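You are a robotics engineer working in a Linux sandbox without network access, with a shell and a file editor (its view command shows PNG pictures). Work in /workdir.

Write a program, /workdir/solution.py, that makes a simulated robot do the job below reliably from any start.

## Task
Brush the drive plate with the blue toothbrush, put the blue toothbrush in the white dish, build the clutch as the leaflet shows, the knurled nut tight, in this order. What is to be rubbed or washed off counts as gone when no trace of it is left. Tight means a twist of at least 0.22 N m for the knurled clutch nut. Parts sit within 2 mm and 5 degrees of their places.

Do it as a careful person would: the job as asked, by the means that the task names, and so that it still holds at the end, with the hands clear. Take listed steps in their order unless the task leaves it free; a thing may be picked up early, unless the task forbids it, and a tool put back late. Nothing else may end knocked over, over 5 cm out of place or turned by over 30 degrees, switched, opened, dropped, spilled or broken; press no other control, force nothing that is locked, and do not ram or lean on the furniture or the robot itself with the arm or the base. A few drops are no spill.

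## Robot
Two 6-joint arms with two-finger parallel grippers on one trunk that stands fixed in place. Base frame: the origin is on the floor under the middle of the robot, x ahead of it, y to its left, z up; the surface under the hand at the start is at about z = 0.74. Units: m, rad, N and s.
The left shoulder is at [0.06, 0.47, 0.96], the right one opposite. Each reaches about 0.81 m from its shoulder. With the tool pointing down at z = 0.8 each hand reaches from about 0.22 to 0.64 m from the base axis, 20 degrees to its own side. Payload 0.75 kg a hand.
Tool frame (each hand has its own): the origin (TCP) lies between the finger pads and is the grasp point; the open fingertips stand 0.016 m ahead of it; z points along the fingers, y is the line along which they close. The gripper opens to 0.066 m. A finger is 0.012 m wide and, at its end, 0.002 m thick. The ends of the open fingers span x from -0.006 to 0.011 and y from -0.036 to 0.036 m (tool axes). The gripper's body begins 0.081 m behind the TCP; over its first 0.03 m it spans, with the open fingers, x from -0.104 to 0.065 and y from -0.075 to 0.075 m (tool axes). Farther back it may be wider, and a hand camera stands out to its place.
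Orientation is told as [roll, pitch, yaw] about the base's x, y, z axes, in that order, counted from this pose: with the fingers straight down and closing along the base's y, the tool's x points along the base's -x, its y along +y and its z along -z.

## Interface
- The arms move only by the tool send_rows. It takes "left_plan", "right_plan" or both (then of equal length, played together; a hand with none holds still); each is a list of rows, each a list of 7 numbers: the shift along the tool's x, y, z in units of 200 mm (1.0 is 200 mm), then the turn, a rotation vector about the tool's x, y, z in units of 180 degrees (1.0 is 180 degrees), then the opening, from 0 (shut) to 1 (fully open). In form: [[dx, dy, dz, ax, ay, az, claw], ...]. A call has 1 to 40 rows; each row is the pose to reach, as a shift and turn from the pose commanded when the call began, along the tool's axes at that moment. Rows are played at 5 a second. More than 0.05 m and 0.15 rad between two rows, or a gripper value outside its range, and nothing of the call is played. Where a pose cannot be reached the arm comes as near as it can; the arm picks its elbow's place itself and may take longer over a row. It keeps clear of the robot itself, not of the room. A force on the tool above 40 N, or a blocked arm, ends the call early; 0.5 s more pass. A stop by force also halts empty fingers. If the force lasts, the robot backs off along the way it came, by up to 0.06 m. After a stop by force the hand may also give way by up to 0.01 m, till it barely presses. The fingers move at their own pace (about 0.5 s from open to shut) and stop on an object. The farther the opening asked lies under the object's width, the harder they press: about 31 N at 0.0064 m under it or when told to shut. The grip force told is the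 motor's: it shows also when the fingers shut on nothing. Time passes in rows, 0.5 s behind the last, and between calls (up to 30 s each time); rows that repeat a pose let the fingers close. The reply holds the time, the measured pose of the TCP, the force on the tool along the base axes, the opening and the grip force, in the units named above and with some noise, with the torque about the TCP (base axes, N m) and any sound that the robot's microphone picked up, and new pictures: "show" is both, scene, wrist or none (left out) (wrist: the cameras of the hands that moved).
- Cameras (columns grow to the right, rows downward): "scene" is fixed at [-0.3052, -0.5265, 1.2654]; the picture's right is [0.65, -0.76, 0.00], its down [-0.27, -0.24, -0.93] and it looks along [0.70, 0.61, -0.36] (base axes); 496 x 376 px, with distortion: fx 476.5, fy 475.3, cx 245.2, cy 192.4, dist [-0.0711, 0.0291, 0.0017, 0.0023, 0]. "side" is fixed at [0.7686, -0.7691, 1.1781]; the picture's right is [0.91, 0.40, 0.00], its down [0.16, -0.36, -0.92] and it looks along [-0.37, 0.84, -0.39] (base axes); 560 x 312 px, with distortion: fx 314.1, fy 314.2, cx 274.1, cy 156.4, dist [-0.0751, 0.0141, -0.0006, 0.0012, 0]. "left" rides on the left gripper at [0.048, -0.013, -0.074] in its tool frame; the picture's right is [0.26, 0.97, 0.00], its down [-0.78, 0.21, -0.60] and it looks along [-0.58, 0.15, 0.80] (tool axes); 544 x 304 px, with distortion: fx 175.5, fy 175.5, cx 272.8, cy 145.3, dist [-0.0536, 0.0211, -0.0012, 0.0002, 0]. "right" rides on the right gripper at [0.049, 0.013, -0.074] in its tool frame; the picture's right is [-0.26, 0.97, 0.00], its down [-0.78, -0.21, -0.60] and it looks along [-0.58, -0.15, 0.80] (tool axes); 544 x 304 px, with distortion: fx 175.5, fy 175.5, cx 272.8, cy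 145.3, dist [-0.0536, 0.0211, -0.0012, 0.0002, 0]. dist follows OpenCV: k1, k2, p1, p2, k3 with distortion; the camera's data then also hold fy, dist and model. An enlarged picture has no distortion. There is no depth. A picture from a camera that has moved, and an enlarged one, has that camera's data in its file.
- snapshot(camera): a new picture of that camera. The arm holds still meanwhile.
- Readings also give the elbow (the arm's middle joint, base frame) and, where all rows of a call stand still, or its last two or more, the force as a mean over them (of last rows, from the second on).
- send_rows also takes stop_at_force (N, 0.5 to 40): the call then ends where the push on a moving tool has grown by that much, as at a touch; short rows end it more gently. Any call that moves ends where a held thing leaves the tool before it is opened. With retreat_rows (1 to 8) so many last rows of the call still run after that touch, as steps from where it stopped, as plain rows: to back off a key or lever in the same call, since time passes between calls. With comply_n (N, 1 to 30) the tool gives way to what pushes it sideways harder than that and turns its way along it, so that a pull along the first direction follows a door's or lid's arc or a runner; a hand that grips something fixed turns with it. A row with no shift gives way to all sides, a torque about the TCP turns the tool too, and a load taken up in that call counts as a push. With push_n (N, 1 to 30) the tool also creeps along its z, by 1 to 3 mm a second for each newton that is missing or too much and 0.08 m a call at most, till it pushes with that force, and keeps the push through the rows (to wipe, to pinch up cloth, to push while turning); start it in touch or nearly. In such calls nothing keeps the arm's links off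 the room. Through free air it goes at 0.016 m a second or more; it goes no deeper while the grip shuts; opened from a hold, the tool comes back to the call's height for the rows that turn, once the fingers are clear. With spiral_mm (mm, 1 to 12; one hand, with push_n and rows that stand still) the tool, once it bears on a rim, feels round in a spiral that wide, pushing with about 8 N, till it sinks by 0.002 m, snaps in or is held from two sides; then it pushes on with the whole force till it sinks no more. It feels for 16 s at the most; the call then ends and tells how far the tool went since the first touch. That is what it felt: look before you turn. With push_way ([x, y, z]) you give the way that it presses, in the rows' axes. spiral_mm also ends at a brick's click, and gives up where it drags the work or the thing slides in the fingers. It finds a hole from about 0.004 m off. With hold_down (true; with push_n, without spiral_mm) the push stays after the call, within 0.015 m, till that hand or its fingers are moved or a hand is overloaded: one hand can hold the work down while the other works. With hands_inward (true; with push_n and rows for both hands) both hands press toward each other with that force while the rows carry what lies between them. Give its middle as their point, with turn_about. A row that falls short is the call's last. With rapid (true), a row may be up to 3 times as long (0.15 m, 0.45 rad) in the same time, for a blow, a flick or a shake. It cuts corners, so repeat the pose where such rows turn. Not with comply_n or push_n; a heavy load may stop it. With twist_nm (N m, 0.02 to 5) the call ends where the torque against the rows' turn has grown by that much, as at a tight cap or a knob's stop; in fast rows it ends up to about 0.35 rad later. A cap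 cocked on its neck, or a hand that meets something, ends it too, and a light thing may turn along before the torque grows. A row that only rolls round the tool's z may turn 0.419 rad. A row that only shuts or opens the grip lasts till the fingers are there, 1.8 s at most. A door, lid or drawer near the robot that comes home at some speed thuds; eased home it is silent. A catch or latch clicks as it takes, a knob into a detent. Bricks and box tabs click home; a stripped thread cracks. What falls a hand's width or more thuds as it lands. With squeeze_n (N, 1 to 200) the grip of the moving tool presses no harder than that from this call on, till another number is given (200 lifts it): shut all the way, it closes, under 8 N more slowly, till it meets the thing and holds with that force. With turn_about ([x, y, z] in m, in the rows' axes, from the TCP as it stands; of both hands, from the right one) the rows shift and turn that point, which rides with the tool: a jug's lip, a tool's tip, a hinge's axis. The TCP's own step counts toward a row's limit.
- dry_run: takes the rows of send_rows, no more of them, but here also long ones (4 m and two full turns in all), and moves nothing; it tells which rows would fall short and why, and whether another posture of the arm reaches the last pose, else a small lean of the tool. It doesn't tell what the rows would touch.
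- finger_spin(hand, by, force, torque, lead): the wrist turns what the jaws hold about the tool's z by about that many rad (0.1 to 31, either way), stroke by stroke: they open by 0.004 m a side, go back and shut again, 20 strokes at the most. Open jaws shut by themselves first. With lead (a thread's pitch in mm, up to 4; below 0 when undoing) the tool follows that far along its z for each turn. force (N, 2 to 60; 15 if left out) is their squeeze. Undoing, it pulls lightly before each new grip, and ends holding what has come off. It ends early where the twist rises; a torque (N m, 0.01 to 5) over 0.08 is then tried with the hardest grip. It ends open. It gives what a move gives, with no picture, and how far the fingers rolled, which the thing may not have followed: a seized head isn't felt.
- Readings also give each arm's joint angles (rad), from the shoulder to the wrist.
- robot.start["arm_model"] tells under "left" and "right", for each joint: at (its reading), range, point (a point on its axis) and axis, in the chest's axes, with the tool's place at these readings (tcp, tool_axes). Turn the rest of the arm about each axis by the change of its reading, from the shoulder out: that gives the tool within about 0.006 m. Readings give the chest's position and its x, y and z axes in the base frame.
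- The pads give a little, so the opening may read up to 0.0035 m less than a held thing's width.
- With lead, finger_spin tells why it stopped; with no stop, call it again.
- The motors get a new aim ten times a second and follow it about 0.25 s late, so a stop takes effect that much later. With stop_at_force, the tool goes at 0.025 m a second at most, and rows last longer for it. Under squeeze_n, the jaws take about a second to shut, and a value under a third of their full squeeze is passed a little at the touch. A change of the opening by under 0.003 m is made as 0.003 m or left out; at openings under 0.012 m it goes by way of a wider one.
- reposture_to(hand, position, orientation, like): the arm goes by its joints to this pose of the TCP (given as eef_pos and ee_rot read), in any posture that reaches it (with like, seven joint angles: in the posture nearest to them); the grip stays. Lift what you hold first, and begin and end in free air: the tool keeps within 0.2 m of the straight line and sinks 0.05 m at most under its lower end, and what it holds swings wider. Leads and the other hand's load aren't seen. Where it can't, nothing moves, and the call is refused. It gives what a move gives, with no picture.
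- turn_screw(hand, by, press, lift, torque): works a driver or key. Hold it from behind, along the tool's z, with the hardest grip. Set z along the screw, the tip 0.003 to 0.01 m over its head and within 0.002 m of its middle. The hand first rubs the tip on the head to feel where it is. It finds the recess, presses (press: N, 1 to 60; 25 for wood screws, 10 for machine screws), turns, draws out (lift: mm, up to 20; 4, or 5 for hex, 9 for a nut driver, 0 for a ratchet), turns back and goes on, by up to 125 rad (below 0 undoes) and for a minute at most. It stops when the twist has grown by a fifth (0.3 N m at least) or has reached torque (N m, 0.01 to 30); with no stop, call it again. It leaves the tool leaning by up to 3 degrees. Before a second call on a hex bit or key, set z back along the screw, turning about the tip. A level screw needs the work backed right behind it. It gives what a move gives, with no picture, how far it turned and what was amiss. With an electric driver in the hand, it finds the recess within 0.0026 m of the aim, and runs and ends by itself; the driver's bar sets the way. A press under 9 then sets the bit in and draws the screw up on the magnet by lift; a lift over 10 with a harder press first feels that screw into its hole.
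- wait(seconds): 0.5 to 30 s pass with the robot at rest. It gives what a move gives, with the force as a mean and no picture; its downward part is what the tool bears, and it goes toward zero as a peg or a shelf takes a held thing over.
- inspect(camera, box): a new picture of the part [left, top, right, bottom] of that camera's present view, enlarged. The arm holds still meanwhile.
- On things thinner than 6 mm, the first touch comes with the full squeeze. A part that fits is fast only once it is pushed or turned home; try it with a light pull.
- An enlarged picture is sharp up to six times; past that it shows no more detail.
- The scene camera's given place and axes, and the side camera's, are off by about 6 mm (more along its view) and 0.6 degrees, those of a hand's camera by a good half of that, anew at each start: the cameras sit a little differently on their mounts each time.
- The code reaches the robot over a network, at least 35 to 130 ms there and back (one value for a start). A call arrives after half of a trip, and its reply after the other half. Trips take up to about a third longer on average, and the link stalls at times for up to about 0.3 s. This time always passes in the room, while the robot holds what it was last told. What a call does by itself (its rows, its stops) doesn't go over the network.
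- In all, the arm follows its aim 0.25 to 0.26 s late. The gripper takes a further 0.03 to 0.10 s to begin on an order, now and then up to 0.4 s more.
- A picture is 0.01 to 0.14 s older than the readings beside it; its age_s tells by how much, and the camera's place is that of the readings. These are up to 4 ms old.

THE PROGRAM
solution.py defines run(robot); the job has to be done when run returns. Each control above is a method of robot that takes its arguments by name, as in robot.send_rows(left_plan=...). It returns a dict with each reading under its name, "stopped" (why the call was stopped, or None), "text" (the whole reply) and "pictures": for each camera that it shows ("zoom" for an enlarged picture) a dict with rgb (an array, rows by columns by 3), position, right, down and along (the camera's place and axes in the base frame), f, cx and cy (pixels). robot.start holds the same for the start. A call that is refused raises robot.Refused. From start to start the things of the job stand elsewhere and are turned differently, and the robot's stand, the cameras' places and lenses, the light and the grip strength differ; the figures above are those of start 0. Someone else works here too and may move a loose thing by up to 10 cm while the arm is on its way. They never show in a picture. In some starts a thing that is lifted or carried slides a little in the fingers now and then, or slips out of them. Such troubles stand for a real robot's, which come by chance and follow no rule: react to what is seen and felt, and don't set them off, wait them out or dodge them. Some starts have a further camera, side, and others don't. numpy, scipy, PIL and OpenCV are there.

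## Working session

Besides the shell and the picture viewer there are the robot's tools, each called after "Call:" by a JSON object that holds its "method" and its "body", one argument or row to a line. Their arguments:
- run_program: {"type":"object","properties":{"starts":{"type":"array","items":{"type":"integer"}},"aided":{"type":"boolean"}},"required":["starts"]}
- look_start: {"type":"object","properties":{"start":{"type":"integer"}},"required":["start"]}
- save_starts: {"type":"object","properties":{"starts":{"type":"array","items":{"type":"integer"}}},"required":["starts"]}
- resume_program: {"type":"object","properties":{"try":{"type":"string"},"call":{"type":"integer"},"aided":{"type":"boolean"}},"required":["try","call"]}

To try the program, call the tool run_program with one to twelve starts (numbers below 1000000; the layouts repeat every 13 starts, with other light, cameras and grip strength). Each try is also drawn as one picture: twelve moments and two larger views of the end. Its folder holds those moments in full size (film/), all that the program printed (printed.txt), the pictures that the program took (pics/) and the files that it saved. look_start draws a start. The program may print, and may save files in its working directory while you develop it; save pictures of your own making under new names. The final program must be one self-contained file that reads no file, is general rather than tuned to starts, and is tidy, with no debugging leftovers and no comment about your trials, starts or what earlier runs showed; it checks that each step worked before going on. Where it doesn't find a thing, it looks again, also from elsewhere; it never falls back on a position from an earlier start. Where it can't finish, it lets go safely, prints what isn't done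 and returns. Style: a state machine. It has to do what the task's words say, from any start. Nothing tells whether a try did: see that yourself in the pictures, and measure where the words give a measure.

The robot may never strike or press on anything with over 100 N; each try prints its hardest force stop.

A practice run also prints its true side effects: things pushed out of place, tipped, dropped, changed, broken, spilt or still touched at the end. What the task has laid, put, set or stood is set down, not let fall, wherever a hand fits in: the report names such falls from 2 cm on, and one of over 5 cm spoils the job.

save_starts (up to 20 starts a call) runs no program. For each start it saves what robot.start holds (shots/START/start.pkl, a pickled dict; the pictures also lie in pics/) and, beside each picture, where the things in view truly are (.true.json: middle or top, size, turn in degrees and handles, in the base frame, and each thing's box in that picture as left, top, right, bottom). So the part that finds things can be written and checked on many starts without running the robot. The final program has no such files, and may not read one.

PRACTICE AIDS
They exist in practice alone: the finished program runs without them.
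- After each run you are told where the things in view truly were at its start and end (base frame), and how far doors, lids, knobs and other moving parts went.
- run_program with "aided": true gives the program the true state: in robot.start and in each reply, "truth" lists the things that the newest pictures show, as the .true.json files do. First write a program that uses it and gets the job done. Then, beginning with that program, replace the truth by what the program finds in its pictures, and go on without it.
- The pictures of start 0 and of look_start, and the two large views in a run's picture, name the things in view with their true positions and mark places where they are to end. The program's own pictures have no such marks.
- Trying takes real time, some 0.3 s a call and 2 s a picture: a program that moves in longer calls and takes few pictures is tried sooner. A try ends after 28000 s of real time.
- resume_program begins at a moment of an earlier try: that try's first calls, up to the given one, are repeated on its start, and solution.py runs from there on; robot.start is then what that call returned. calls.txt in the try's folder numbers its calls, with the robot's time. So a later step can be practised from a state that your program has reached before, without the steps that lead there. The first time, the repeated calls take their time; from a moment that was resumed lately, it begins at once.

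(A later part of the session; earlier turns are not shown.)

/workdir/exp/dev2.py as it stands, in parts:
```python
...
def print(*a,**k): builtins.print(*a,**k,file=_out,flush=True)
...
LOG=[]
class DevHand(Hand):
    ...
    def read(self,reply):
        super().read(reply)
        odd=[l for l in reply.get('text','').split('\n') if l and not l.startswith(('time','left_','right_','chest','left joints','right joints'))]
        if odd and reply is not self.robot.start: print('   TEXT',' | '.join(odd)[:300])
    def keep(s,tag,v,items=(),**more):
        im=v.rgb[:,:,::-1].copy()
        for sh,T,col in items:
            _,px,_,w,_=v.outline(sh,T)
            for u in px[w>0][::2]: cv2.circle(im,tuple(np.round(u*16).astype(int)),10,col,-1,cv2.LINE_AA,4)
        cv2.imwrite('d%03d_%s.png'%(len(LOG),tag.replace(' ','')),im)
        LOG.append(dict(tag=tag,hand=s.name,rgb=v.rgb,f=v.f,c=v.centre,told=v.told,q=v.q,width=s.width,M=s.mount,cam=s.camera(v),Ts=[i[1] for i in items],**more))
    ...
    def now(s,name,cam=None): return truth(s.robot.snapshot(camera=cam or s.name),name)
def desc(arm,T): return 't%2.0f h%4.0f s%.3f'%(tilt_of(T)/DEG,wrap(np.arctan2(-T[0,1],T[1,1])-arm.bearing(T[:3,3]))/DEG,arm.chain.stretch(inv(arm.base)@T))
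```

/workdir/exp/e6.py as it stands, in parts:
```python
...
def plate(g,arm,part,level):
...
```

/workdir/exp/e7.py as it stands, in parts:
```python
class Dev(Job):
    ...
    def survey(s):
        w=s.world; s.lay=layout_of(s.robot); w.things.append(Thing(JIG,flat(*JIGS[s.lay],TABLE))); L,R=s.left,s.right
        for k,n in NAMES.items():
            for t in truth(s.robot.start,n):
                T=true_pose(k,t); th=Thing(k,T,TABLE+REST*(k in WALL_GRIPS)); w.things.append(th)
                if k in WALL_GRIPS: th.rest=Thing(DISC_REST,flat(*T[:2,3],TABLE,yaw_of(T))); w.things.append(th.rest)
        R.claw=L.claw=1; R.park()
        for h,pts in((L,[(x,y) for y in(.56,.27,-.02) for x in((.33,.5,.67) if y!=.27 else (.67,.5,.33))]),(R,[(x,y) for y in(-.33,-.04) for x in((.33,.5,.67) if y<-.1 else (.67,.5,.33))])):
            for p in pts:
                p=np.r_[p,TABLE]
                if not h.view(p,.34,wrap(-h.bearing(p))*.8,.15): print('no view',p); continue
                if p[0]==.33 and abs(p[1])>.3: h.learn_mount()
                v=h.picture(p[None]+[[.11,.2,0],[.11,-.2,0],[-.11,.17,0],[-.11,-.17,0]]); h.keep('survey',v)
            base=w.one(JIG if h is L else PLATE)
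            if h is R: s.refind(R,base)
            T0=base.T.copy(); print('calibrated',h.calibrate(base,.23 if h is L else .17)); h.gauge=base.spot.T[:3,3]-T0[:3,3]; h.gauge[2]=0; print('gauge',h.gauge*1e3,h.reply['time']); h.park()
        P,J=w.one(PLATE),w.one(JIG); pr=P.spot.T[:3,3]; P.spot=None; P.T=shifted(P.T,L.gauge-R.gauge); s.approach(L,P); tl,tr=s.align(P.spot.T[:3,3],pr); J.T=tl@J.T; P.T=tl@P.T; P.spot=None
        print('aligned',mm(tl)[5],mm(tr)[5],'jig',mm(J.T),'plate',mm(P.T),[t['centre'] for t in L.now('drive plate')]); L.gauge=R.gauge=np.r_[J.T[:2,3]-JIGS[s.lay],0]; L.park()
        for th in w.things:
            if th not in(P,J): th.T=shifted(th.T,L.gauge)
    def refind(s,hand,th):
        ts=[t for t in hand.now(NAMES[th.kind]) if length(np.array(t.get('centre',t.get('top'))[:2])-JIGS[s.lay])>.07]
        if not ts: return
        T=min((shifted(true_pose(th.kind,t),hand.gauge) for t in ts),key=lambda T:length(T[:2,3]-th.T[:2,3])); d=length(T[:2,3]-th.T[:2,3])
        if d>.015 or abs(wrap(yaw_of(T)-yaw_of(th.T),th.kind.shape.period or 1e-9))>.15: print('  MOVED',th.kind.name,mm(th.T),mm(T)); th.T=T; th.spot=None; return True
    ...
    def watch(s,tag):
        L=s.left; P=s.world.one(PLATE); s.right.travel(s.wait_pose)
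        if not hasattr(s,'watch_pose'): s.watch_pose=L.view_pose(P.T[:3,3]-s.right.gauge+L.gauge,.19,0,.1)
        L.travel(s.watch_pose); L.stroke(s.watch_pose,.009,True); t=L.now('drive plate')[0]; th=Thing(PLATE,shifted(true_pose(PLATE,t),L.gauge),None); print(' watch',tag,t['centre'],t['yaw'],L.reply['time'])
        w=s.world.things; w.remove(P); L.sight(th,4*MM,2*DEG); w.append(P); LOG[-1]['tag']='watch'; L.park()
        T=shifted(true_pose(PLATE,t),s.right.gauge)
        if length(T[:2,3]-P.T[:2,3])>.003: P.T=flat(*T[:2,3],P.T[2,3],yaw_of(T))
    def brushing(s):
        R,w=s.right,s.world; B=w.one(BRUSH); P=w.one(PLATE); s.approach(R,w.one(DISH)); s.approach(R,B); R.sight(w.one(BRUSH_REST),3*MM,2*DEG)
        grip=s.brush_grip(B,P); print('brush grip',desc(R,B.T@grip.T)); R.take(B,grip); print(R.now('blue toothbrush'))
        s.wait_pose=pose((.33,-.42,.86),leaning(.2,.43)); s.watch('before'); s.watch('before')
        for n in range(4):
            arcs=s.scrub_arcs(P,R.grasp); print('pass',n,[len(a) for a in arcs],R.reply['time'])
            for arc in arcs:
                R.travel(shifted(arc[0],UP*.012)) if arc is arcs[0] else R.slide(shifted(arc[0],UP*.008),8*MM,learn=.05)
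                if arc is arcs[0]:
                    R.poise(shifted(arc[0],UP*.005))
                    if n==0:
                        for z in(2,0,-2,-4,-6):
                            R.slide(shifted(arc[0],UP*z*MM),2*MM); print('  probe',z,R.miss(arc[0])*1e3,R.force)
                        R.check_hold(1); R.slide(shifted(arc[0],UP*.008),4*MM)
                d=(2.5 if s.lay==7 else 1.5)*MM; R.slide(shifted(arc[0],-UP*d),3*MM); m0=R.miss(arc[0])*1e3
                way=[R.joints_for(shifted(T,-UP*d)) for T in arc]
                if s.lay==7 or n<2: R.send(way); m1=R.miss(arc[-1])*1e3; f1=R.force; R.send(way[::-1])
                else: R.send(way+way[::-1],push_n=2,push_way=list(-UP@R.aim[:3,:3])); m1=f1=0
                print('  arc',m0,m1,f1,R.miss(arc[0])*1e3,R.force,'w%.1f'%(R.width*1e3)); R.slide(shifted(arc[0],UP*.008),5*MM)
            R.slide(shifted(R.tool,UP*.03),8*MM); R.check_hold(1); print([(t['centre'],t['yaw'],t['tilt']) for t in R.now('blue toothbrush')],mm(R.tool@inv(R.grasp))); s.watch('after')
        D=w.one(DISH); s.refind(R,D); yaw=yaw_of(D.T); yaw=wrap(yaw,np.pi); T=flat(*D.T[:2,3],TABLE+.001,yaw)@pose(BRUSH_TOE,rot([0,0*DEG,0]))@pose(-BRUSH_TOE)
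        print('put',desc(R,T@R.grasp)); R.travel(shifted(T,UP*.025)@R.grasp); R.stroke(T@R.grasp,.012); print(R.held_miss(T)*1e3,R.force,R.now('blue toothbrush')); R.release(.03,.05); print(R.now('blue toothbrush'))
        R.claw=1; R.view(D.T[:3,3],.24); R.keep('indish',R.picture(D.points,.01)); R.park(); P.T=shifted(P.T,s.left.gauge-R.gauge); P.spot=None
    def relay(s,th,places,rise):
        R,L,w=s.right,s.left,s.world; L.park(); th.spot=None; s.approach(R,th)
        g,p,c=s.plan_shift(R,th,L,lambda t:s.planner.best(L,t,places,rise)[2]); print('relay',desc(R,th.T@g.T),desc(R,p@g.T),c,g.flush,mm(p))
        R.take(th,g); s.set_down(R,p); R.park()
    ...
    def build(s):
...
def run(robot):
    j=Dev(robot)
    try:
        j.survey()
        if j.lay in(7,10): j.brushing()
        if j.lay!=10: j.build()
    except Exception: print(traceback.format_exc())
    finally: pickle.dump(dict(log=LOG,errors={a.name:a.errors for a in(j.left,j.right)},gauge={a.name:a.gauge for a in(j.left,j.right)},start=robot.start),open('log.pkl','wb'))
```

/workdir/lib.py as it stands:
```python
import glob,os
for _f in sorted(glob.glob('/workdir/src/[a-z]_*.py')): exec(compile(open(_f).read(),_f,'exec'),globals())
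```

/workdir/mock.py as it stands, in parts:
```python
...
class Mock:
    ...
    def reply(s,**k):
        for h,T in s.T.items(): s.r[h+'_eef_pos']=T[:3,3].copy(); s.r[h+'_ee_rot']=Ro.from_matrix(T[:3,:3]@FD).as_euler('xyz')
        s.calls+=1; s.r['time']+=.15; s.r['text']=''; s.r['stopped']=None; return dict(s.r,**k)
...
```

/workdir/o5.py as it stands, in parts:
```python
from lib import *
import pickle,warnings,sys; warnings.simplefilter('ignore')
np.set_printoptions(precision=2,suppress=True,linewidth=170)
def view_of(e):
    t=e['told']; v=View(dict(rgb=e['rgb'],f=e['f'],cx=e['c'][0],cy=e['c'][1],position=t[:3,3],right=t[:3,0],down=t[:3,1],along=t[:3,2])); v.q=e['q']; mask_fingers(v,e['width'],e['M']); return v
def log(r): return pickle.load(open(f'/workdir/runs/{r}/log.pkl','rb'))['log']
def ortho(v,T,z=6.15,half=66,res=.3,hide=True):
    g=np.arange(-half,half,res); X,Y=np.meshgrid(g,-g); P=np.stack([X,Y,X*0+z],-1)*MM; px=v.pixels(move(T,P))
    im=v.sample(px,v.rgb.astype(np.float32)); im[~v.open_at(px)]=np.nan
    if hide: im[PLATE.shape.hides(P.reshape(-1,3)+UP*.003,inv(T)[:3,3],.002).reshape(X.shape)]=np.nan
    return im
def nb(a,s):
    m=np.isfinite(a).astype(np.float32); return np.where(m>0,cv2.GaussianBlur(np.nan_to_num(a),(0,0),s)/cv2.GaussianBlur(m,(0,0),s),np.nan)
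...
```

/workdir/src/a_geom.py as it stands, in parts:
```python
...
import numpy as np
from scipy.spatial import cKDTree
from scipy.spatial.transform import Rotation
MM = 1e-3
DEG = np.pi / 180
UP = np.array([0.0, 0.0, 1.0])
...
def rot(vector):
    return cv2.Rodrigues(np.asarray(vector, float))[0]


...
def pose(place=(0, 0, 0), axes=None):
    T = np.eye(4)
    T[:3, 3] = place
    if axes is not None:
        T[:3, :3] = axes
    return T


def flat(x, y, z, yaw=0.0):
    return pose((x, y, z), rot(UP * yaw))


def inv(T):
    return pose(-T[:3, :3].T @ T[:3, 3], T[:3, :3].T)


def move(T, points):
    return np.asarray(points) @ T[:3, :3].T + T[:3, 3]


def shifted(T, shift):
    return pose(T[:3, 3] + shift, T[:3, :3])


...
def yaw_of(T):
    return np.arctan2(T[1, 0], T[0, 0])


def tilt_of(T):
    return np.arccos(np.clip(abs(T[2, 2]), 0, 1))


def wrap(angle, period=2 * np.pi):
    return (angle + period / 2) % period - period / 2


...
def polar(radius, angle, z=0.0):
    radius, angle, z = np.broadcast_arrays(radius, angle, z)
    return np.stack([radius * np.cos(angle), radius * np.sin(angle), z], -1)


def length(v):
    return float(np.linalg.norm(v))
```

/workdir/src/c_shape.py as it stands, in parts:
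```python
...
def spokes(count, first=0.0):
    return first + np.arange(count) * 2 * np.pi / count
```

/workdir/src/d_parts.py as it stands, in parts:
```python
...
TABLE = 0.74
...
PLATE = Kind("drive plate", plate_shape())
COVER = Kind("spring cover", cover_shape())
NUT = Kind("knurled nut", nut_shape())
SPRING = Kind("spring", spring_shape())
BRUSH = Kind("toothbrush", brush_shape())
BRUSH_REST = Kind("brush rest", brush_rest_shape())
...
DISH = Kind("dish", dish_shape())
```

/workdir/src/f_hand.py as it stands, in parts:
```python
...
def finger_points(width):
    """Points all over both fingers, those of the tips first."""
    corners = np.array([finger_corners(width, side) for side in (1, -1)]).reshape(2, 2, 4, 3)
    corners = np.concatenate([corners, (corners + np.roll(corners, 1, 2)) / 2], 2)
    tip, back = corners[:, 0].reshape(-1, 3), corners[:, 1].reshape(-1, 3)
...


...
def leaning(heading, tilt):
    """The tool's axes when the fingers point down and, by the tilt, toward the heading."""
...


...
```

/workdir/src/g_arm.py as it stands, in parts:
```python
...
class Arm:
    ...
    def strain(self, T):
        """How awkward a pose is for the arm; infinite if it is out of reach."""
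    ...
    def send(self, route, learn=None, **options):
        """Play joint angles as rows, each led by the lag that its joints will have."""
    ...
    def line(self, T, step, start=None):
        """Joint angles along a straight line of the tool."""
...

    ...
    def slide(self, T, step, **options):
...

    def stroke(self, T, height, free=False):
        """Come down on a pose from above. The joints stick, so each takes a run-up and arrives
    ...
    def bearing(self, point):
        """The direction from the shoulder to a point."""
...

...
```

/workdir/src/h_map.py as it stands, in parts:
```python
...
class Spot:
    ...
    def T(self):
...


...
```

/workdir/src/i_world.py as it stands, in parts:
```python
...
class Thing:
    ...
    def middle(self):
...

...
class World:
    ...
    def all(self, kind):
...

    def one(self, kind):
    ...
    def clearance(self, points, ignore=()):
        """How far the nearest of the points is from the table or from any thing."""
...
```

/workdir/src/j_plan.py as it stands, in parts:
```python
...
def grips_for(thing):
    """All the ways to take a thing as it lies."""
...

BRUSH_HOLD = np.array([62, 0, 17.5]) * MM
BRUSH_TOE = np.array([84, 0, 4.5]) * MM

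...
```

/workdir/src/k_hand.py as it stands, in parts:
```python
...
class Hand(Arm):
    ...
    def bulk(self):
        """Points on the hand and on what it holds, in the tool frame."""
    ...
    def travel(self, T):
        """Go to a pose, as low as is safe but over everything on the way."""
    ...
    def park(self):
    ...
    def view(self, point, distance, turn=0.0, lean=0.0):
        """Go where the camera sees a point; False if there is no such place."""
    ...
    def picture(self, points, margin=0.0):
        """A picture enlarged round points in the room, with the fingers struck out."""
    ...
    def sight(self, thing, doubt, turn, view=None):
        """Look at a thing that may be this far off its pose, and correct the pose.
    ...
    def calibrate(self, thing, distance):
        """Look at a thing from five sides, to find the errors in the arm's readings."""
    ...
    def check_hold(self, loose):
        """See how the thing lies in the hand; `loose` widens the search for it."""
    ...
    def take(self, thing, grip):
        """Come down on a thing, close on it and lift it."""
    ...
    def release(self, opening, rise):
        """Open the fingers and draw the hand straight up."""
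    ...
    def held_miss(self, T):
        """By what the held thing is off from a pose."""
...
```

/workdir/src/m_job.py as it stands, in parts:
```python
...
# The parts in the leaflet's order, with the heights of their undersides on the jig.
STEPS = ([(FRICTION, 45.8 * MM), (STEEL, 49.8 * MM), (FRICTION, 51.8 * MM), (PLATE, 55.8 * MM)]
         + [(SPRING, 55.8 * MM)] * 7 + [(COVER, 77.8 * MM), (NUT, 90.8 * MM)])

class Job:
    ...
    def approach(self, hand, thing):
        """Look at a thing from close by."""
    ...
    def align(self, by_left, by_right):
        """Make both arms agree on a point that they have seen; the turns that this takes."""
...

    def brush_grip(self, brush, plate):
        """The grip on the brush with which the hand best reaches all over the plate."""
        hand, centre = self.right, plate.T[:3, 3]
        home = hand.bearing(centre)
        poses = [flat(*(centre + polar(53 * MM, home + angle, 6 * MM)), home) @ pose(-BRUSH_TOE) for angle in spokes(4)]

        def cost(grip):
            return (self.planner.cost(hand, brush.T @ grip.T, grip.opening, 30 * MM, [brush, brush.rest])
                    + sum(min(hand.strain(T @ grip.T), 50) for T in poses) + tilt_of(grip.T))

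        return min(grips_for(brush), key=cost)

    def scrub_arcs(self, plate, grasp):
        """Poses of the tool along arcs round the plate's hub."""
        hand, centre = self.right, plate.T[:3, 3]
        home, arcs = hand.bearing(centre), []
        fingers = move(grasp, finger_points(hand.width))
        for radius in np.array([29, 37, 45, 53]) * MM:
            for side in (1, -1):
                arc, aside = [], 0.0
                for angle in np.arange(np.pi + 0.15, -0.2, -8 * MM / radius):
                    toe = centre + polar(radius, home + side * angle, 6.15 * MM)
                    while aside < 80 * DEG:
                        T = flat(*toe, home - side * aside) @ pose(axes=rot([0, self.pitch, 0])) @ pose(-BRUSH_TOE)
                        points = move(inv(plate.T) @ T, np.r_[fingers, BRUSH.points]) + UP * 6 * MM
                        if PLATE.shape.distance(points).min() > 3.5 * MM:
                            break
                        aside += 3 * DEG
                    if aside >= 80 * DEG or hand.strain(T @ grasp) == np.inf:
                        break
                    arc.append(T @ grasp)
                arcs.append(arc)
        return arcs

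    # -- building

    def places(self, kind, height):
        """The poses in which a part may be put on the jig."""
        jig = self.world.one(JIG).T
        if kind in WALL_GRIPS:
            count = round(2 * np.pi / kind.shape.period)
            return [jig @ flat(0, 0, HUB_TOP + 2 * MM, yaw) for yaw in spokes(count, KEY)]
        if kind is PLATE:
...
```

```bash
cd /workdir
python3 - <<'E'
s=open('src/m_job.py').read()
a=s.index("    def brush_grip("); b=s.index("    # -- building")
s=s[:a]+'''    def brush_grip(self, brush, plate):
        """The grip on the brush with which the hand best reaches all over the plate."""
        hand, centre = self.right, plate.T[:3, 3]
        home = hand.bearing(centre)
        poses = [flat(*(centre + polar(53 * MM, home + angle, 6 * MM)), home) @ SCRUBBING for angle in spokes(4)]

        def cost(grip):
            return (self.planner.cost(hand, brush.T @ grip.T, grip.opening, 30 * MM, [brush, brush.rest])
                    + sum(min(hand.strain(T @ grip.T), 50) for T in poses) + abs(tilt_of(grip.T) - 10 * DEG))

        return min(grips_for(brush), key=cost)

    def lanes(self, plate, first):
        """Strokes that cover the plate, as the poses of the bristles' tip at their ends, from the
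        plate's middle. They run to and from the shoulder, as the arm is too soft in any other way."""
        hand, frame = self.right, self.face(plate)
        held = move(SCRUBBING, np.r_[move(hand.grasp, finger_points(hand.width)), BRUSH.points])
        held = held[held[:, 2] < 32 * MM]
        keep_off = np.where(held[:, 2] < 4 * MM, 23 * MM, 19.5 * MM)
        xs, lanes = np.arange(-60, 61, 4) * MM, []
        for y in np.arange(first, 58 * MM, 8 * MM):
            toes = np.c_[xs, np.full_like(xs, y)]
            wanted = np.hypot(xs, y) < 58 * MM
            runs = []
            for aside in np.array([0, 25, -25, 50, -50, 75, -75, 100, -100]) * DEG:
                points = toes[:, None] + move(flat(0, 0, 0, aside), held)[:, :2]
                free = wanted & np.all(np.linalg.norm(points, axis=2) > keep_off, 1)
                for k in np.flatnonzero(free):
                    free[k] = hand.strain(frame @ flat(xs[k], y, 0, aside) @ SCRUBBING @ hand.grasp) < 8
                labels, count = label(free)
                runs += [(aside, labels == k + 1) for k in range(count)]
            while runs:
                gains = [np.sum(wanted & run) * (1 - 0.25 * abs(aside)) for aside, run in runs]
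                aside, run = runs.pop(int(np.argmax(gains)))
                if np.sum(wanted & run) < 3:
                    continue
                ends = [flat(x, y, 0, aside) for x in xs[run][[0, -1]]]
                if all(self.world.clearance(move(frame @ T @ SCRUBBING @ hand.grasp, hand.bulk()) + UP * 4 * MM,
                                            [plate]) > 7 * MM for T in ends):
                    lanes.append(ends)
                    wanted &= ~run
        return sorted(lanes, key=lambda ends: (round(yaw_of(ends[0]), 2), ends[0][1, 3]))

    def face(self, plate):
        """The middle of the plate's face, turned to look away from the right shoulder."""
        return flat(*move(plate.T, UP * 6.15 * MM), self.right.bearing(plate.T[:3, 3]))

'''+s[b:]
s=s.replace("(PLATE, 55.8 * MM)]\n         + [(SPRING, 55.8 * MM)] * 7 + [(COVER, 77.8 * MM), (NUT, 90.8 * MM)])","(PLATE, 52.4 * MM)]\n         + [(SPRING, 55.4 * MM)] * 7 + [(COVER, 77.6 * MM), (NUT, 90.0 * MM)])")
open('src/m_job.py','w').write(s)
s=open('src/j_plan.py').read()
s=s.replace("BRUSH_TOE = np.array([84, 0, 4.5]) * MM","BRUSH_TOE = np.array([87, 0, 4.5]) * MM\nSCRUBBING = pose(axes=rot([0, 7 * DEG, 0])) @ pose(-BRUSH_TOE)      # the brush, from its bristles' tip")
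s=s.replace("BRUSH_HOLD = np.array([62, 0, 17.5])","BRUSH_HOLD = np.array([66, 0, 17.5])")
open('src/j_plan.py','w').write(s)
s=open('src/a_geom.py').read()
s=s.replace("from scipy.spatial import","from scipy.ndimage import label\nfrom scipy.spatial import")
open('src/a_geom.py','w').write(s)

s=open('exp/dev2.py').read()
s=s.replace("if l and not l.startswith((","if l and not re.fullmatch(r'stops so far: \\d+, the hardest at \\d+ N',l) and not l.startswith((").replace("import pickle,","import re, pickle,")
s=s.replace("    def keep(s,","""    def send(s,route,learn=None,**o):
        lag=s.lag.copy(); ok=super().send(route,learn,**o); MOVES.append(dict(hand=s.name,route=np.array(route),q=s.q,side=s.side.copy(),lag=lag,learn=learn,ok=ok,held=s.held and s.held.kind.name,force=s.force,aim=s.aim,t=s.reply['time'])); return ok
    def keep(s,""").replace("LOG=[]","LOG=[]; MOVES=[]")
open('exp/dev2.py','w').write(s)

s=open('exp/e7.py').read()
s=s.replace("dict(log=LOG,","dict(log=LOG,moves=MOVES,")
open('exp/e7.py','w').write(s)
a=s.index("    def brushing(s):"); b=s.index("    def relay(")
s=s[:a]+'''    def brushing(s):
        R,w=s.right,s.world; B=w.one(BRUSH); P=w.one(PLATE); s.approach(R,w.one(DISH)); s.approach(R,B); R.sight(w.one(BRUSH_REST),3*MM,2*DEG)
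        grip=s.brush_grip(B,P); print('brush grip',desc(R,B.T@grip.T)); R.take(B,grip); print(R.now('blue toothbrush'))
        s.wait_pose=pose((.33,-.42,.86),leaning(.2,.43)); s.watch('before'); s.watch('before')
        d,push={7:(.5,0),10:(2.5,0),0:(0,1),2:(0,3)}[s.lay]; last=None
        for n in range(3):
            lanes=s.lanes(P,(-56,-52,-54)[n]*MM); print('pass',n,len(lanes),R.reply['time'])
            for a,b in lanes:
                F=s.face(P); A,Bb=(F@T@SCRUBBING@R.grasp for T in(a,b)); toe=move(inv(R.grasp),BRUSH_TOE)
                def at(): return move(inv(F)@R.tool,toe)*1e3
                R.travel(shifted(A,UP*.008)); R.stroke(shifted(A,UP*.004),.006,True); m=[at()]; A,Bb=(shifted(T,-UP*d*MM) for T in(A,Bb))
                o=dict(push_n=push,push_way=list(-UP@R.aim[:3,:3])) if push else {}
                R.send(R.line(A,3*MM)+R.line(Bb,8*MM,A),**o); m.append(at()); f=[R.force]
                R.send(R.line(A,8*MM,Bb)+R.line(Bb,8*MM,A)+R.line(A,8*MM,Bb),**o); m.append(at()); f.append(R.force)
                t=R.now('drive plate','scene'); t=(t[0]['centre'][:2],t[0]['yaw']) if t else None
                print(' lane %4.0f y%3.0f x%3.0f..%3.0f'%(yaw_of(a)/DEG,a[1,3]*1e3,a[0,3]*1e3,b[0,3]*1e3),*np.round(m,1),'fz',f[0][2],f[1][2],'w%.1f'%(R.width*1e3),t if t!=last else ''); last=t or last
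                if t and length(np.array(t[0])+R.gauge[:2]-P.T[:2,3])>.003: P.T=flat(*(np.array(t[0])+R.gauge[:2]),P.T[2,3],t[1]*DEG)
                R.slide(shifted(R.tool,UP*.008),8*MM)
            R.slide(shifted(R.tool,UP*.04),8*MM); R.check_hold(1.5); s.watch('after')
        D=w.one(DISH); s.refind(R,D); yaw=yaw_of(D.T); yaw=wrap(yaw,np.pi); T=flat(*D.T[:2,3],TABLE,yaw)@pose(BRUSH_TOE,rot([0,-2*DEG,0]))@pose(-BRUSH_TOE)
        print('put',desc(R,T@R.grasp)); R.travel(shifted(T,UP*.025)@R.grasp); R.stroke(T@R.grasp,.012); print(R.held_miss(T)*1e3,R.force,R.now('blue toothbrush')); R.release(.03,.05); print(R.now('blue toothbrush'))
        R.claw=1; R.view(D.T[:3,3],.24); R.keep('indish',R.picture(D.points,.01)); R.calibrate(P,.17); R.park()
'''+s[b:]
s=s.replace("            for p in pts:\n","            for p in pts[:1]:\n")
s=s.replace("        if j.lay in(7,10): j.brushing()\n        if j.lay!=10: j.build()","        j.brushing()")
open('exp/e8.py','w').write(s)
E
python3 mk.py exp/dev2.py exp/e8.py; for l in 0 7; do time python3 mock.py $l fake; grep  "lane\|pass\|Err\|grip\|put" /tmp/mock/out.txt | cut -c1-30 | awk '/pass 1/{exit} {printf "%s;",$0}'; tail -3 /tmp/mock/out.txt; done
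```

```text
time 1207.5000000000014 calls 506 pics 108
brush grip t18 h -42 s0.529;pass 0 21 227.45000000000024; lane  -50 y-48 x-32.. -8 [-32; lane  -50 y-40 x-40..-12 [-40; lane  -50 y-32 x-48..-20 [-48; lane  -50 y  8 x 40.. 48 [39.; lane  -50 y 16 x 32.. 44 [31.; lane  -50 y 24 x 20.. 44 [19.; lane  -25 y-56 x-12.. 12 [-12; lane  -25 y-24 x-52..-20 [-52; lane  -25 y-16 x-52..-28 [-52; lane  -25 y 32 x-48.. 48 [-48; lane    0 y-32 x 40.. 48 [ 39; lane    0 y -8 x-56..-32 [-56; lane    0 y  0 x-56..-32 [-56; lane    0 y  8 x-56..-32 [-56; lane    0 y 16 x-52..-28 [-52; lane    0 y 24 x-52..-20 [-52; lane    0 y 40 x-40.. 40 [-40; lane    0 y 48 x-32.. 32 [-32; lane    0 y 56 x-12.. 12 [-12; lane   50 y-24 x 20.. 44 [ 19; lane   50 y-16 x 32.. 44 [ 31;  29 sight drive plate 0.50 0.90 100 [-0. -0. -0.  0.  0.  0.] 
  30 sight drive plate 0.50 0.90 100 [ 0.  0. -0.  0.  0.  0.] 
  31 sight drive plate 0.50 0.90 100 [-0. -0. -0.  0.  0.  0.] 
time 1289.7500000000055 calls 527 pics 112
brush grip t10 h -33 s0.491;pass 0 22 229.15000000000023; lane  -75 y  8 x 36.. 56 [35.; lane  -75 y 16 x 28.. 52 [28.; lane  -50 y 24 x 20.. 52 [20.; lane  -25 y 32 x-48.. 48 [-48; lane    0 y-56 x-12.. 12 [-12; lane    0 y-48 x-32.. 32 [-32; lane    0 y-40 x-40.. 40 [-40; lane    0 y-24 x-52..-20 [-52; lane    0 y-16 x-52..-28 [-52; lane    0 y -8 x-56..-32 [-56; lane    0 y  0 x-56..-32 [-56; lane    0 y  8 x-56..-32 [-56; lane    0 y 16 x-52..-28 [-52; lane    0 y 24 x-52..-20 [-52; lane    0 y 40 x-40.. 40 [-40; lane    0 y 48 x-32.. 32 [-32; lane    0 y 56 x-12.. 12 [-12; lane   25 y-32 x-48.. 48 [-48; lane   50 y-24 x 20.. 52 [ 19; lane   75 y-16 x 28.. 52 [ 28; lane   75 y -8 x 36.. 56 [36.; lane   75 y  0 x 36.. 56 [36.;  29 sight drive plate 0.50 0.90 100 [0. 0. 0. 0. 0. 0.] 
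  30 sight drive plate 0.50 0.90 100 [0. 0. 0. 0. 0. 0.] 
  31 sight drive plate 0.50 0.90 100 [ 0.  0. -0.  0.  0.  0.] 
real	0m4.470s
user	0m4.464s
sys	0m0.124s

real	0m4.449s
user	0m4.549s
sys	0m0.092s
```

Call:
{"method": "run_program", "body": {
  "starts": [0,2,7,10],
  "aided": true
}}

```text
start 0: the program ran to its end; ended at 1408 s after 561 calls; force stops 0; side effects: plate brush on the floor; plate brush was dropped, not set down; blue toothbrush was let fall 102 cm into its place; picture: runs/022_start0/film.png
truly, at the start (base frame, m): blue toothbrush middle [0.425, -0.091, 0.755], turned -1.0 degrees; drive plate middle [0.376, 0.01, 0.757], turned 92.0 degrees; brush dish top [0.516, -0.233, 0.744], turned -61.0 degrees; friction disc middle [0.624, 0.383, 0.756], turned -93.0 degrees; steel disc middle [0.602, 0.032, 0.755], turned -97.0 degrees; friction disc middle [0.5, 0.594, 0.756], turned -87.0 degrees; clutch spring middle [0.588, 0.644, 0.751], turned 51.0 degrees; clutch spring middle [0.304, 0.544, 0.751], turned 44.0 degrees; clutch spring middle [0.342, 0.492, 0.751], turned 169.0 degrees; clutch spring middle [0.517, 0.097, 0.751], turned 39.0 degrees; clutch spring middle [0.529, 0.368, 0.751], turned -132.0 degrees; clutch spring middle [0.641, 0.242, 0.751], turned 62.0 degrees; clutch spring middle [0.585, 0.112, 0.751], turned -40.0 degrees; spring cover middle [0.434, 0.395, 0.746], turned 138.0 degrees; knurled clutch nut middle [0.382, 0.213, 0.747], turned 6.0 degrees; brush rest middle [0.404, -0.091, 0.748], turned 0.0 degrees
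truly, at the end (base frame, m): blue toothbrush middle [0.635, -0.466, 0.007], turned -44.0 degrees; drive plate middle [0.363, -0.008, 0.757], turned 89.0 degrees; brush dish top [0.516, -0.233, 0.744], turned -61.0 degrees; friction disc middle [0.624, 0.383, 0.756], turned -93.0 degrees; steel disc middle [0.602, 0.032, 0.755], turned -97.0 degrees; friction disc middle [0.5, 0.594, 0.756], turned -87.0 degrees; clutch spring middle [0.588, 0.644, 0.751], turned 51.0 degrees; clutch spring middle [0.304, 0.544, 0.751], turned 44.0 degrees; clutch spring middle [0.342, 0.492, 0.751], turned 169.0 degrees; clutch spring middle [0.517, 0.097, 0.751], turned 39.0 degrees; clutch spring middle [0.529, 0.368, 0.751], turned -132.0 degrees; clutch spring middle [0.641, 0.242, 0.751], turned 62.0 degrees; clutch spring middle [0.585, 0.112, 0.751], turned -40.0 degrees; spring cover middle [0.434, 0.395, 0.746], turned 138.0 degrees; knurled clutch nut middle [0.382, 0.213, 0.747], turned 6.0 degrees; wooden rest middle [0.5, 0.594, 0.747], turned -87.0 degrees

start 2: the program ran to its end; ended at 926 s after 505 calls; force stops 1, the hardest at 40 N; side effects: plate brush is still touched; picture: runs/022_start2/film.png
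truly, at the start (base frame, m): blue toothbrush middle [0.462, -0.114, 0.755], turned -8.0 degrees; drive plate middle [0.371, 0.003, 0.757], turned -89.0 degrees; brush dish top [0.495, -0.28, 0.744], turned -87.0 degrees; friction disc middle [0.539, 0.347, 0.756], turned -101.0 degrees; steel disc middle [0.545, -0.008, 0.755], turned -91.0 degrees; friction disc middle [0.556, 0.535, 0.756], turned -97.0 degrees; clutch spring middle [0.316, 0.533, 0.751], turned 36.0 degrees; clutch spring middle [0.382, 0.44, 0.751], turned 0.0 degrees; clutch spring middle [0.549, 0.113, 0.751], turned -105.0 degrees; clutch spring middle [0.286, 0.372, 0.751], turned -103.0 degrees; clutch spring middle [0.434, 0.36, 0.751], turned 1.0 degrees; clutch spring middle [0.38, 0.307, 0.751], turned -161.0 degrees; clutch spring middle [0.359, 0.647, 0.751], turned -68.0 degrees; spring cover middle [0.283, 0.278, 0.746], turned -120.0 degrees; knurled clutch nut middle [0.275, 0.129, 0.747], turned 34.0 degrees; brush rest middle [0.441, -0.111, 0.748], turned -8.0 degrees
truly, at the end (base frame, m): blue toothbrush middle [0.442, 0.018, 1.302], turned 65.0 degrees; drive plate middle [0.355, -0.035, 0.757], turned -119.0 degrees; brush dish top [0.495, -0.28, 0.744], turned -87.0 degrees; friction disc middle [0.539, 0.347, 0.756], turned -101.0 degrees; steel disc middle [0.545, -0.008, 0.755], turned -91.0 degrees; friction disc middle [0.556, 0.535, 0.756], turned -97.0 degrees; clutch spring middle [0.316, 0.533, 0.751], turned 36.0 degrees; clutch spring middle [0.382, 0.44, 0.751], turned 0.0 degrees; clutch spring middle [0.549, 0.113, 0.751], turned -105.0 degrees; clutch spring middle [0.286, 0.372, 0.751], turned -103.0 degrees; clutch spring middle [0.434, 0.36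, 0.751], turned 1.0 degrees; clutch spring middle [0.38, 0.307, 0.751], turned -161.0 degrees; clutch spring middle [0.359, 0.647, 0.751], turned -68.0 degrees; spring cover middle [0.283, 0.278, 0.746], turned -120.0 degrees; knurled clutch nut middle [0.275, 0.129, 0.747], turned 34.0 degrees; wooden rest middle [0.556, 0.535, 0.747], turned -97.0 degrees

start 7: the program ran to its end; ended at 482 s after 184 calls; force stops 7, the hardest at 52 N; side effects: plate brush is still touched; picture: runs/022_start7/film.png
truly, at the start (base frame, m): blue toothbrush middle [0.438, -0.199, 0.755], turned -2.0 degrees; drive plate middle [0.358, -0.05, 0.757], turned 122.0 degrees; brush dish top [0.439, -0.312, 0.744], turned -78.0 degrees; friction disc middle [0.583, 0.262, 0.756], turned -92.0 degrees; steel disc middle [0.556, -0.103, 0.755], turned -84.0 degrees; friction disc middle [0.551, 0.5, 0.756], turned -71.0 degrees; clutch spring middle [0.662, 0.23, 0.751], turned -114.0 degrees; clutch spring middle [0.533, 0.373, 0.751], turned 74.0 degrees; clutch spring middle [0.373, 0.439, 0.751], turned -143.0 degrees; clutch spring middle [0.435, 0.417, 0.751], turned 108.0 degrees; clutch spring middle [0.684, 0.355, 0.751], turned -84.0 degrees; clutch spring middle [0.352, 0.5, 0.751], turned 101.0 degrees; clutch spring middle [0.403, 0.455, 0.751], turned 3.0 degrees; spring cover middle [0.432, 0.319, 0.746], turned -56.0 degrees; knurled clutch nut middle [0.636, 0.151, 0.747], turned -5.0 degrees; brush rest middle [0.416, -0.198, 0.748], turned -2.0 degrees
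truly, at the end (base frame, m): blue toothbrush middle [0.311, -0.017, 0.747], turned 90.0 degrees; drive plate middle [0.388, 0.143, 0.757], turned 149.0 degrees; brush dish top [0.439, -0.312, 0.744], turned -78.0 degrees; friction disc middle [0.583, 0.262, 0.756], turned -92.0 degrees; steel disc middle [0.556, -0.103, 0.755], turned -84.0 degrees; friction disc middle [0.551, 0.5, 0.756], turned -71.0 degrees; clutch spring middle [0.373, 0.439, 0.751], turned -143.0 degrees; clutch spring middle [0.684, 0.355, 0.751], turned -84.0 degrees; clutch spring middle [0.352, 0.5, 0.751], turned 101.0 degrees; spring cover middle [0.432, 0.319, 0.746], turned -56.0 degrees; knurled clutch nut middle [0.636, 0.151, 0.747], turned -5.0 degrees; brush rest middle [0.416, -0.198, 0.748], turned -2.0 degrees; wooden rest middle [0.556, -0.103, 0.747], turned -84.0 degrees; wooden rest middle [0.551, 0.5, 0.747], turned -71.0 degrees; wooden rest middle [0.583, 0.262, 0.747], turned -92.0 degrees; white dish middle [0.439, -0.312, 0.75], turned -78.0 degrees

start 10: the program ran to its end; ended at 370 s after 128 calls; force stops 0; side effects: none; picture: runs/022_start10/film.png
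truly, at the start (base frame, m): blue toothbrush middle [0.355, -0.188, 0.755], turned -2.0 degrees; drive plate middle [0.337, -0.042, 0.757], turned -31.0 degrees; brush dish top [0.404, -0.291, 0.744], turned -87.0 degrees; friction disc middle [0.549, 0.277, 0.756], turned -75.0 degrees; steel disc middle [0.571, -0.051, 0.755], turned -111.0 degrees; friction disc middle [0.456, 0.501, 0.756], turned -68.0 degrees; clutch spring middle [0.573, 0.46, 0.751], turned 26.0 degrees; clutch spring middle [0.359, 0.258, 0.751], turned 105.0 degrees; clutch spring middle [0.284, 0.461, 0.751], turned 134.0 degrees; clutch spring middle [0.406, 0.237, 0.751], turned 169.0 degrees; clutch spring middle [0.268, 0.529, 0.751], turned -136.0 degrees; clutch spring middle [0.622, 0.508, 0.751], turned 22.0 degrees; clutch spring middle [0.435, 0.215, 0.751], turned 108.0 degrees; spring cover middle [0.307, 0.122, 0.746], turned -62.0 degrees; knurled clutch nut middle [0.317, 0.316, 0.747], turned -3.0 degrees; brush rest middle [0.334, -0.187, 0.748], turned -2.0 degrees
truly, at the end (base frame, m): blue toothbrush middle [0.351, -0.155, 0.746], turned 58.0 degrees; drive plate middle [0.406, -0.007, 0.757], turned -2.0 degrees; brush dish top [0.404, -0.291, 0.744], turned -87.0 degrees; friction disc middle [0.549, 0.277, 0.756], turned -75.0 degrees; steel disc middle [0.571, -0.051, 0.755], turned -111.0 degrees; friction disc middle [0.456, 0.501, 0.756], turned -68.0 degrees; clutch spring middle [0.573, 0.46, 0.751], turned 26.0 degrees; clutch spring middle [0.359, 0.258, 0.751], turned 105.0 degrees; clutch spring middle [0.284, 0.461, 0.751], turned 134.0 degrees; clutch spring middle [0.406, 0.237, 0.751], turned 169.0 degrees; clutch spring middle [0.268,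 0.529, 0.751], turned -136.0 degrees; clutch spring middle [0.622, 0.508, 0.751], turned 22.0 degrees; clutch spring middle [0.435, 0.215, 0.751], turned 108.0 degrees; spring cover middle [0.307, 0.122, 0.746], turned -62.0 degrees; knurled clutch nut middle [0.317, 0.316, 0.747], turned -3.0 degrees; brush rest middle [0.325, -0.184, 0.748], turned -10.0 degrees
```

```bash
cd /workdir && for r in 7 10 0; do echo START $r; awk '/^pass 0/,0' runs/022_start$r/out.txt | cut -c1-165 | sed 's/  */ /g' | head -$([ $r = 0 ] && echo 30 || echo 17); done
```

```text
START 7
pass 0 22 224.5
 lane -75 y 8 x 36.. 56 [37.4 6. 4.5] [55.9 7.8 1.8] [37. 6.2 -0.8] fz 4.3 -0.1 w11.0 ([0.361, -0.045], 122.0)
 lane -75 y 16 x 28.. 52 [28.1 13.3 5.2] [51.5 16.1 -0.2] [28.2 15.6 -0.7] fz 1.8 0.0 w11.0 ([0.363, -0.039], 119.0)
 lane -50 y 24 x 20.. 52 [21.3 23.3 5.2] [50.8 24.9 -0.1] [21.4 23.8 -0.8] fz 2.2 1.8 w11.0 ([0.361, -0.038], 122.0)
 lane -25 y 32 x-48.. 48 [-43.8 0.4 7.8] [39.3 63.7 -1.3] [-58. 59. -8.3] fz 8.8 -2.4 w11.2 ([0.387, 0.074], 126.0)
 TEXT right hand out of reach, approached as far as the arm can: row 3 (row 3: joint 2 at its end (1 is at the shoulder); short by 0.008 m and 0.017 rad)
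 lane 0 y-56 x-12.. 12 [-12.9 -47.3 -0.1] [-11.9 -47.4 -0.2] [-16.3 -48.1 0.2] fz 12.8 5.1 w11.2 ([0.387, 0.073], 125.0)
 lane 0 y-48 x-32.. 32 [-45.9 -47.7 -3.3] [-17. -44.8 -3.6] [-37.5 -43.8 -7.1] fz 18.9 5.3 w11.4 ([0.388, 0.101], 133.0)
 lane 0 y-40 x-40.. 40 [-54.4 -40.4 -3.8] [-41.9 -40.3 -3.5] [-41.8 -40. -2.9] fz 22.5 11.9 w11.6 ([0.387, 0.109], 138.0)
 lane 0 y-24 x-52..-20 [-56.8 -22. -4.5] [-44.4 -21.3 -4.1] [-48. -21.9 -4. ] fz 14.0 6.3 w11.6 ([0.389, 0.128], 146.0)
 lane 0 y-16 x-52..-28 [-64.7 -17. -3.7] [-64.4 -17.1 -3.6] [-63.9 -17.1 -3.5] fz 20.3 19.8 w11.6 ([0.388, 0.129], 147.0)
 lane 0 y -8 x-56..-32 [-67.4 -6.9 -4.3] [-66. -6.9 -4.1] [-64.5 -6.7 -3.9] fz 27.9 21.8 w11.6 ([0.388, 0.132], 149.0)
 TEXT right hand out of reach, approached as far as the arm can: row 3 (row 3: joint 2 at its end (1 is at the shoulder); short by 0.008 m and 0.017 rad)
 lane 0 y 0 x-56..-32 [-73.2 -0.6 -9. ] [-74.1 -0.7 -8.8] [-75.5 -0.7 -9.1] fz 20.0 17.1 w11.6 ([0.388, 0.143], 149.0)
 lane 0 y 8 x-56..-32 [-95.8 6.4 -9.8] [-95.3 6.1 -10. ] [-94.4 6.2 -10. ] fz 30.1 29.8 w11.6 
 TEXT stopped in row 3 (right hand): the force on the tool passed its limit at 46 N (the readings are from after the stop); the commanded pose is now the measured 
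 TEXT right hand out of reach, approached as far as the arm can: row 2 (row 2: joint 2 at its end (1 is at the shoulder); short by 0.025 m and 0.052 rad)
START 10
pass 0 22 229.2
 lane -75 y 8 x 36.. 56 [40.1 3.3 10. ] [57. 6.6 -2.8] [41.6 6. -2.4] fz 20.3 9.6 w12.1 ([0.388, -0.023], -27.0)
 lane -75 y 16 x 28.. 52 [25.4 13.8 -2.7] [53.4 16.1 -2.7] [31. 15.2 -2.8] fz 11.3 4.2 w12.1 ([0.388, -0.023], -26.0)
 lane -50 y 24 x 20.. 52 [20.8 15.2 3.7] [52.5 33. -1.4] [21.8 36. -1.9] fz 8.2 2.5 w11.3 ([0.378, -0.017], -16.0)
 lane -25 y 32 x-48.. 48 [-50.5 33.3 2.6] [48.7 34.8 -1.4] [-47.2 33.1 -4. ] fz 2.4 -2.6 w10.9 ([0.382, -0.027], -7.0)
 lane 0 y-56 x-12.. 12 [-12.3 -54.7 2.1] [ 14. -57.1 1.7] [ -7.3 -55.2 1.4] fz 5.0 2.4 w10.9 
 lane 0 y-48 x-32.. 32 [-33.3 -48. 3.1] [ 18.8 -88.4 -6. ] [-32. -47.7 -5.2] fz 6.1 -2.9 w10.9 ([0.394, -0.009], 3.0)
 TEXT stopped in row 13 (right hand): the held thing left the tool; the commanded pose is now the measured one
 lane 0 y-40 x-40.. 40 [-39.5 -39. 4.3] [ 37.2 -40.4 -3.7] [-41. -39.8 -3.7] fz 0.4 -3.0 w0.0 ([0.406, -0.007], -2.0)
Traceback (most recent call last):
 File "solution.py", line 1789, in run
 j.brushing()
 ~~~~~~~~~~^^
 File "solution.py", line 1731, in brushing
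 R.travel(shifted(A,UP*.008)); R.stroke(shifted(A,UP*.004),.006,True); m=[at()]; A,Bb=(shifted(T,-UP*d*MM) for T in(A,Bb))
 ~~~~~~~~^^^^^^^^^^^^^^^^^^^^
 File "solution.py", line 1202, in travel
START 0
pass 0 20 229.3
 lane -50 y-48 x-32.. -8 [-32.3 -52.1 4.8] [ -7.2 -51.3 1.8] [-26. -49.4 -0.2] fz 2.4 0.6 w11.2 ([0.375, 0.008], 90.0)
 lane -50 y-40 x-40..-16 [-38.8 -40.5 2.6] [-15.1 -41.7 -0.6] [-34.7 -41.3 -0.2] fz 0.9 0.8 w11.2 ([0.374, 0.005], 88.0)
 lane -50 y-32 x-48..-20 [-46.8 -31.3 2.3] [-19.9 -32. -0.8] [-43.4 -32.5 -0.5] fz 0.9 1.1 w11.2 ([0.367, -0.009], 87.0)
 lane -50 y 24 x 20.. 40 [17. 24.6 0.2] [41.4 25.6 0.3] [24.6 23.3 -0.4] fz 0.9 2.3 w11.2 ([0.366, -0.009], 88.0)
 lane -25 y-56 x-12.. 12 [-13. -56.6 2.7] [ 12.1 -56.1 0.3] [ -6.1 -54.9 0.3] fz 1.9 1.0 w11.2 ([0.365, -0.014], 85.0)
 lane -25 y-24 x-52..-20 [-50.3 -22.3 4.5] [-22.2 -24.1 4.8] [-54.2 -26.1 -4.4] fz 0.7 -3.0 w11.2 ([0.367, -0.008], 85.0)
 lane -25 y-16 x-52..-28 [-52.7 -17.3 3.3] [-27.8 -17.4 1.1] [-48.4 -17.3 -4.7] fz 4.3 0.2 w11.2 ([0.379, 0.013], 85.0)
 lane -25 y 24 x 40.. 52 [41.2 24.2 5.6] [53.3 23.3 1.5] [44.6 22.7 1.2] fz 2.2 2.7 w11.2 ([0.379, 0.015], 84.0)
 lane -25 y 32 x-48.. 48 [-45.4 31.9 5.9] [47.2 34.5 1.1] [-36.7 31.7 0.5] fz 1.1 5.1 w11.2 ([0.339, -0.04], 100.0)
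 lane 0 y -8 x-56..-32 [-54.9 -7.8 -2.9] [-32.6 -7.5 2.1] [-53.1 -7.9 -3.1] fz 0.9 -0.2 w11.2 ([0.343, -0.033], 101.0)
 lane 0 y 0 x-56..-32 [-55.3 -0.3 1.5] [-30.2 1.3 0.5] [-50.8 1. -4.1] fz 1.1 -1.0 w11.2 ([0.348, -0.024], 101.0)
 lane 0 y 8 x-56..-32 [-54.8 8.8 1.6] [-28.9 8.3 1.2] [-49.4 7.8 -3.9] fz 1.1 1.0 w11.2 ([0.355, -0.014], 100.0)
 lane 0 y 16 x-52..-28 [-53.5 16. 1.6] [-24.2 16.3 2.5] [-44.8 15.2 -2.7] fz 1.3 0.5 w11.2 ([0.36, -0.009], 99.0)
 lane 0 y 24 x-52..-20 [-52.1 23. 2.8] [-18.9 25.9 2.4] [-45.8 24.7 -3.4] fz 1.7 0.3 w11.2 ([0.369, 0.002], 95.0)
 lane 0 y 40 x-40.. 40 [-41. 39.7 1.6] [38.6 40.1 6.7] [-25.4 38.5 1.1] fz 0.7 5.6 w11.2 ([0.356, -0.014], 99.0)
 lane 0 y 48 x-32.. 32 [-29.5 48.3 -2.6] [28.3 48. 4. ] [-23.2 50.6 -3.4] fz 1.9 4.8 w11.2 ([0.363, -0.009], 94.0)
 lane 0 y 56 x-12.. 12 [-16.3 55.4 -2.2] [12.2 56.7 3.5] [-6. 58.4 -2.4] fz 0.6 2.4 w11.2 ([0.365, -0.006], 90.0)
 lane 25 y-24 x 36.. 52 [ 31.1 -23.8 0.5] [ 49.5 -24.1 4.4] [ 39. -22.8 0.5] fz -0.2 1.7 w11.2 ([0.364, -0.007], 90.0)
 lane 50 y-24 x 20.. 40 [ 18. -22.3 3.6] [ 40.3 -24.9 3.6] [ 27.5 -23.6 0.7] fz 0.6 1.8 w11.2 ([0.363, -0.008], 89.0)
 lane 50 y-16 x 32.. 40 [ 30.3 -14.9 1.4] [ 41.4 -16. 3.1] [ 35.8 -15.8 0.3] fz 1.1 0.1 w11.2 
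 20 hold toothbrush 0.40 0.62 27 [-1.85 -0.38 -3.15 -0.06 -2.08 -1.14] w11.2
 watch after [0.363, -0.008, 0.757] 89.0 534.1
 21 sight drive plate 0.49 0.82 237 [-0.14 -2.39 -0.36 0.07 -0.05 -0. ] 
pass 1 19 519.8
 TEXT right hand out of reach, approached as far as the arm can: row 2 (row 2: the arm can't take that pose from this posture; short by 0.007 m and 0.017 rad)
 TEXT right hand out of reach, approached as far as the arm can: row 1 (row 1: the arm can't take that pose from this posture; short by 0.005 m and 0.0 rad)
 TEXT right hand out of reach, approached as far as the arm can: row 3 (row 3: the arm can't take that pose from this posture; short by 0.023 m and 0.035 rad)
 TEXT right hand out of reach, approached as far as the arm can: row 1 (row 1: the arm can't take that pose from this posture; short by 0.01 m and 0.035 rad)
 TEXT right hand out of reach, approached as far as the arm can: row 1 (row 1: the arm can't take that pose from this posture; short by 0.011 m and 0.017 rad)
```

```bash
cd /workdir && grep -h "watch\|pass\|Mishap" runs/022_start[02]/out.txt | cut -c1-100; cat > o6.py <<'E'
from o5 import *
rows=[]
for r in sys.argv[1:]:
    E=[e for e in log(r) if e['tag']=='watch']; O=[ortho(view_of(e),e['Ts'][0]) for e in E]; out=(RR>63)
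    R=[np.log(nb(b,4)+3)-np.log(nb(O[0],4)+3) for b in O[1:]]; R=[x-np.nanmedian(x[out],0) for x in R]
    pad=lambda L:np.hstack((L+[L[0]*0]*5)[:5])
    rows+=[pad([np.nan_to_num(o*1.3) for o in O]),pad([O[0]*0]+[np.nan_to_num(128+300*x) for x in R])]
cv2.imwrite('v/a.png',cv2.resize(np.nan_to_num(np.vstack(rows))[:,:,::-1].clip(0,255).astype(np.uint8),None,fx=.75,fy=.75,interpolation=cv2.INTER_AREA))
E
python3 o6.py 022_start0 022_start2
```

```text
 watch before [0.376, 0.01, 0.757] 92.0 215.4
 watch before [0.376, 0.01, 0.757] 92.0 243.7
pass 0 20 229.3
 watch after [0.363, -0.008, 0.757] 89.0 534.1
pass 1 19 519.8
 watch after [0.363, -0.008, 0.757] 89.0 982.7
pass 2 18 968.3
 watch after [0.363, -0.008, 0.757] 89.0 1360.5
 watch before [0.371, 0.003, 0.757] -89.0 213.1
 watch before [0.371, 0.003, 0.757] -89.0 241.6
pass 0 22 227.0
 watch after [0.334, -0.05, 0.757] -101.0 560.9
pass 1 22 546.4
   TEXT stopped in row 6 (right hand): the force on the tool passed its limit at 40 N (the readings 
 watch after [0.355, -0.035, 0.757] -119.0 778.0
pass 2 20 763.5
    raise Mishap(f"the {self.name} arm was stopped")
<run_path>.Mishap: the right arm was stopped
```

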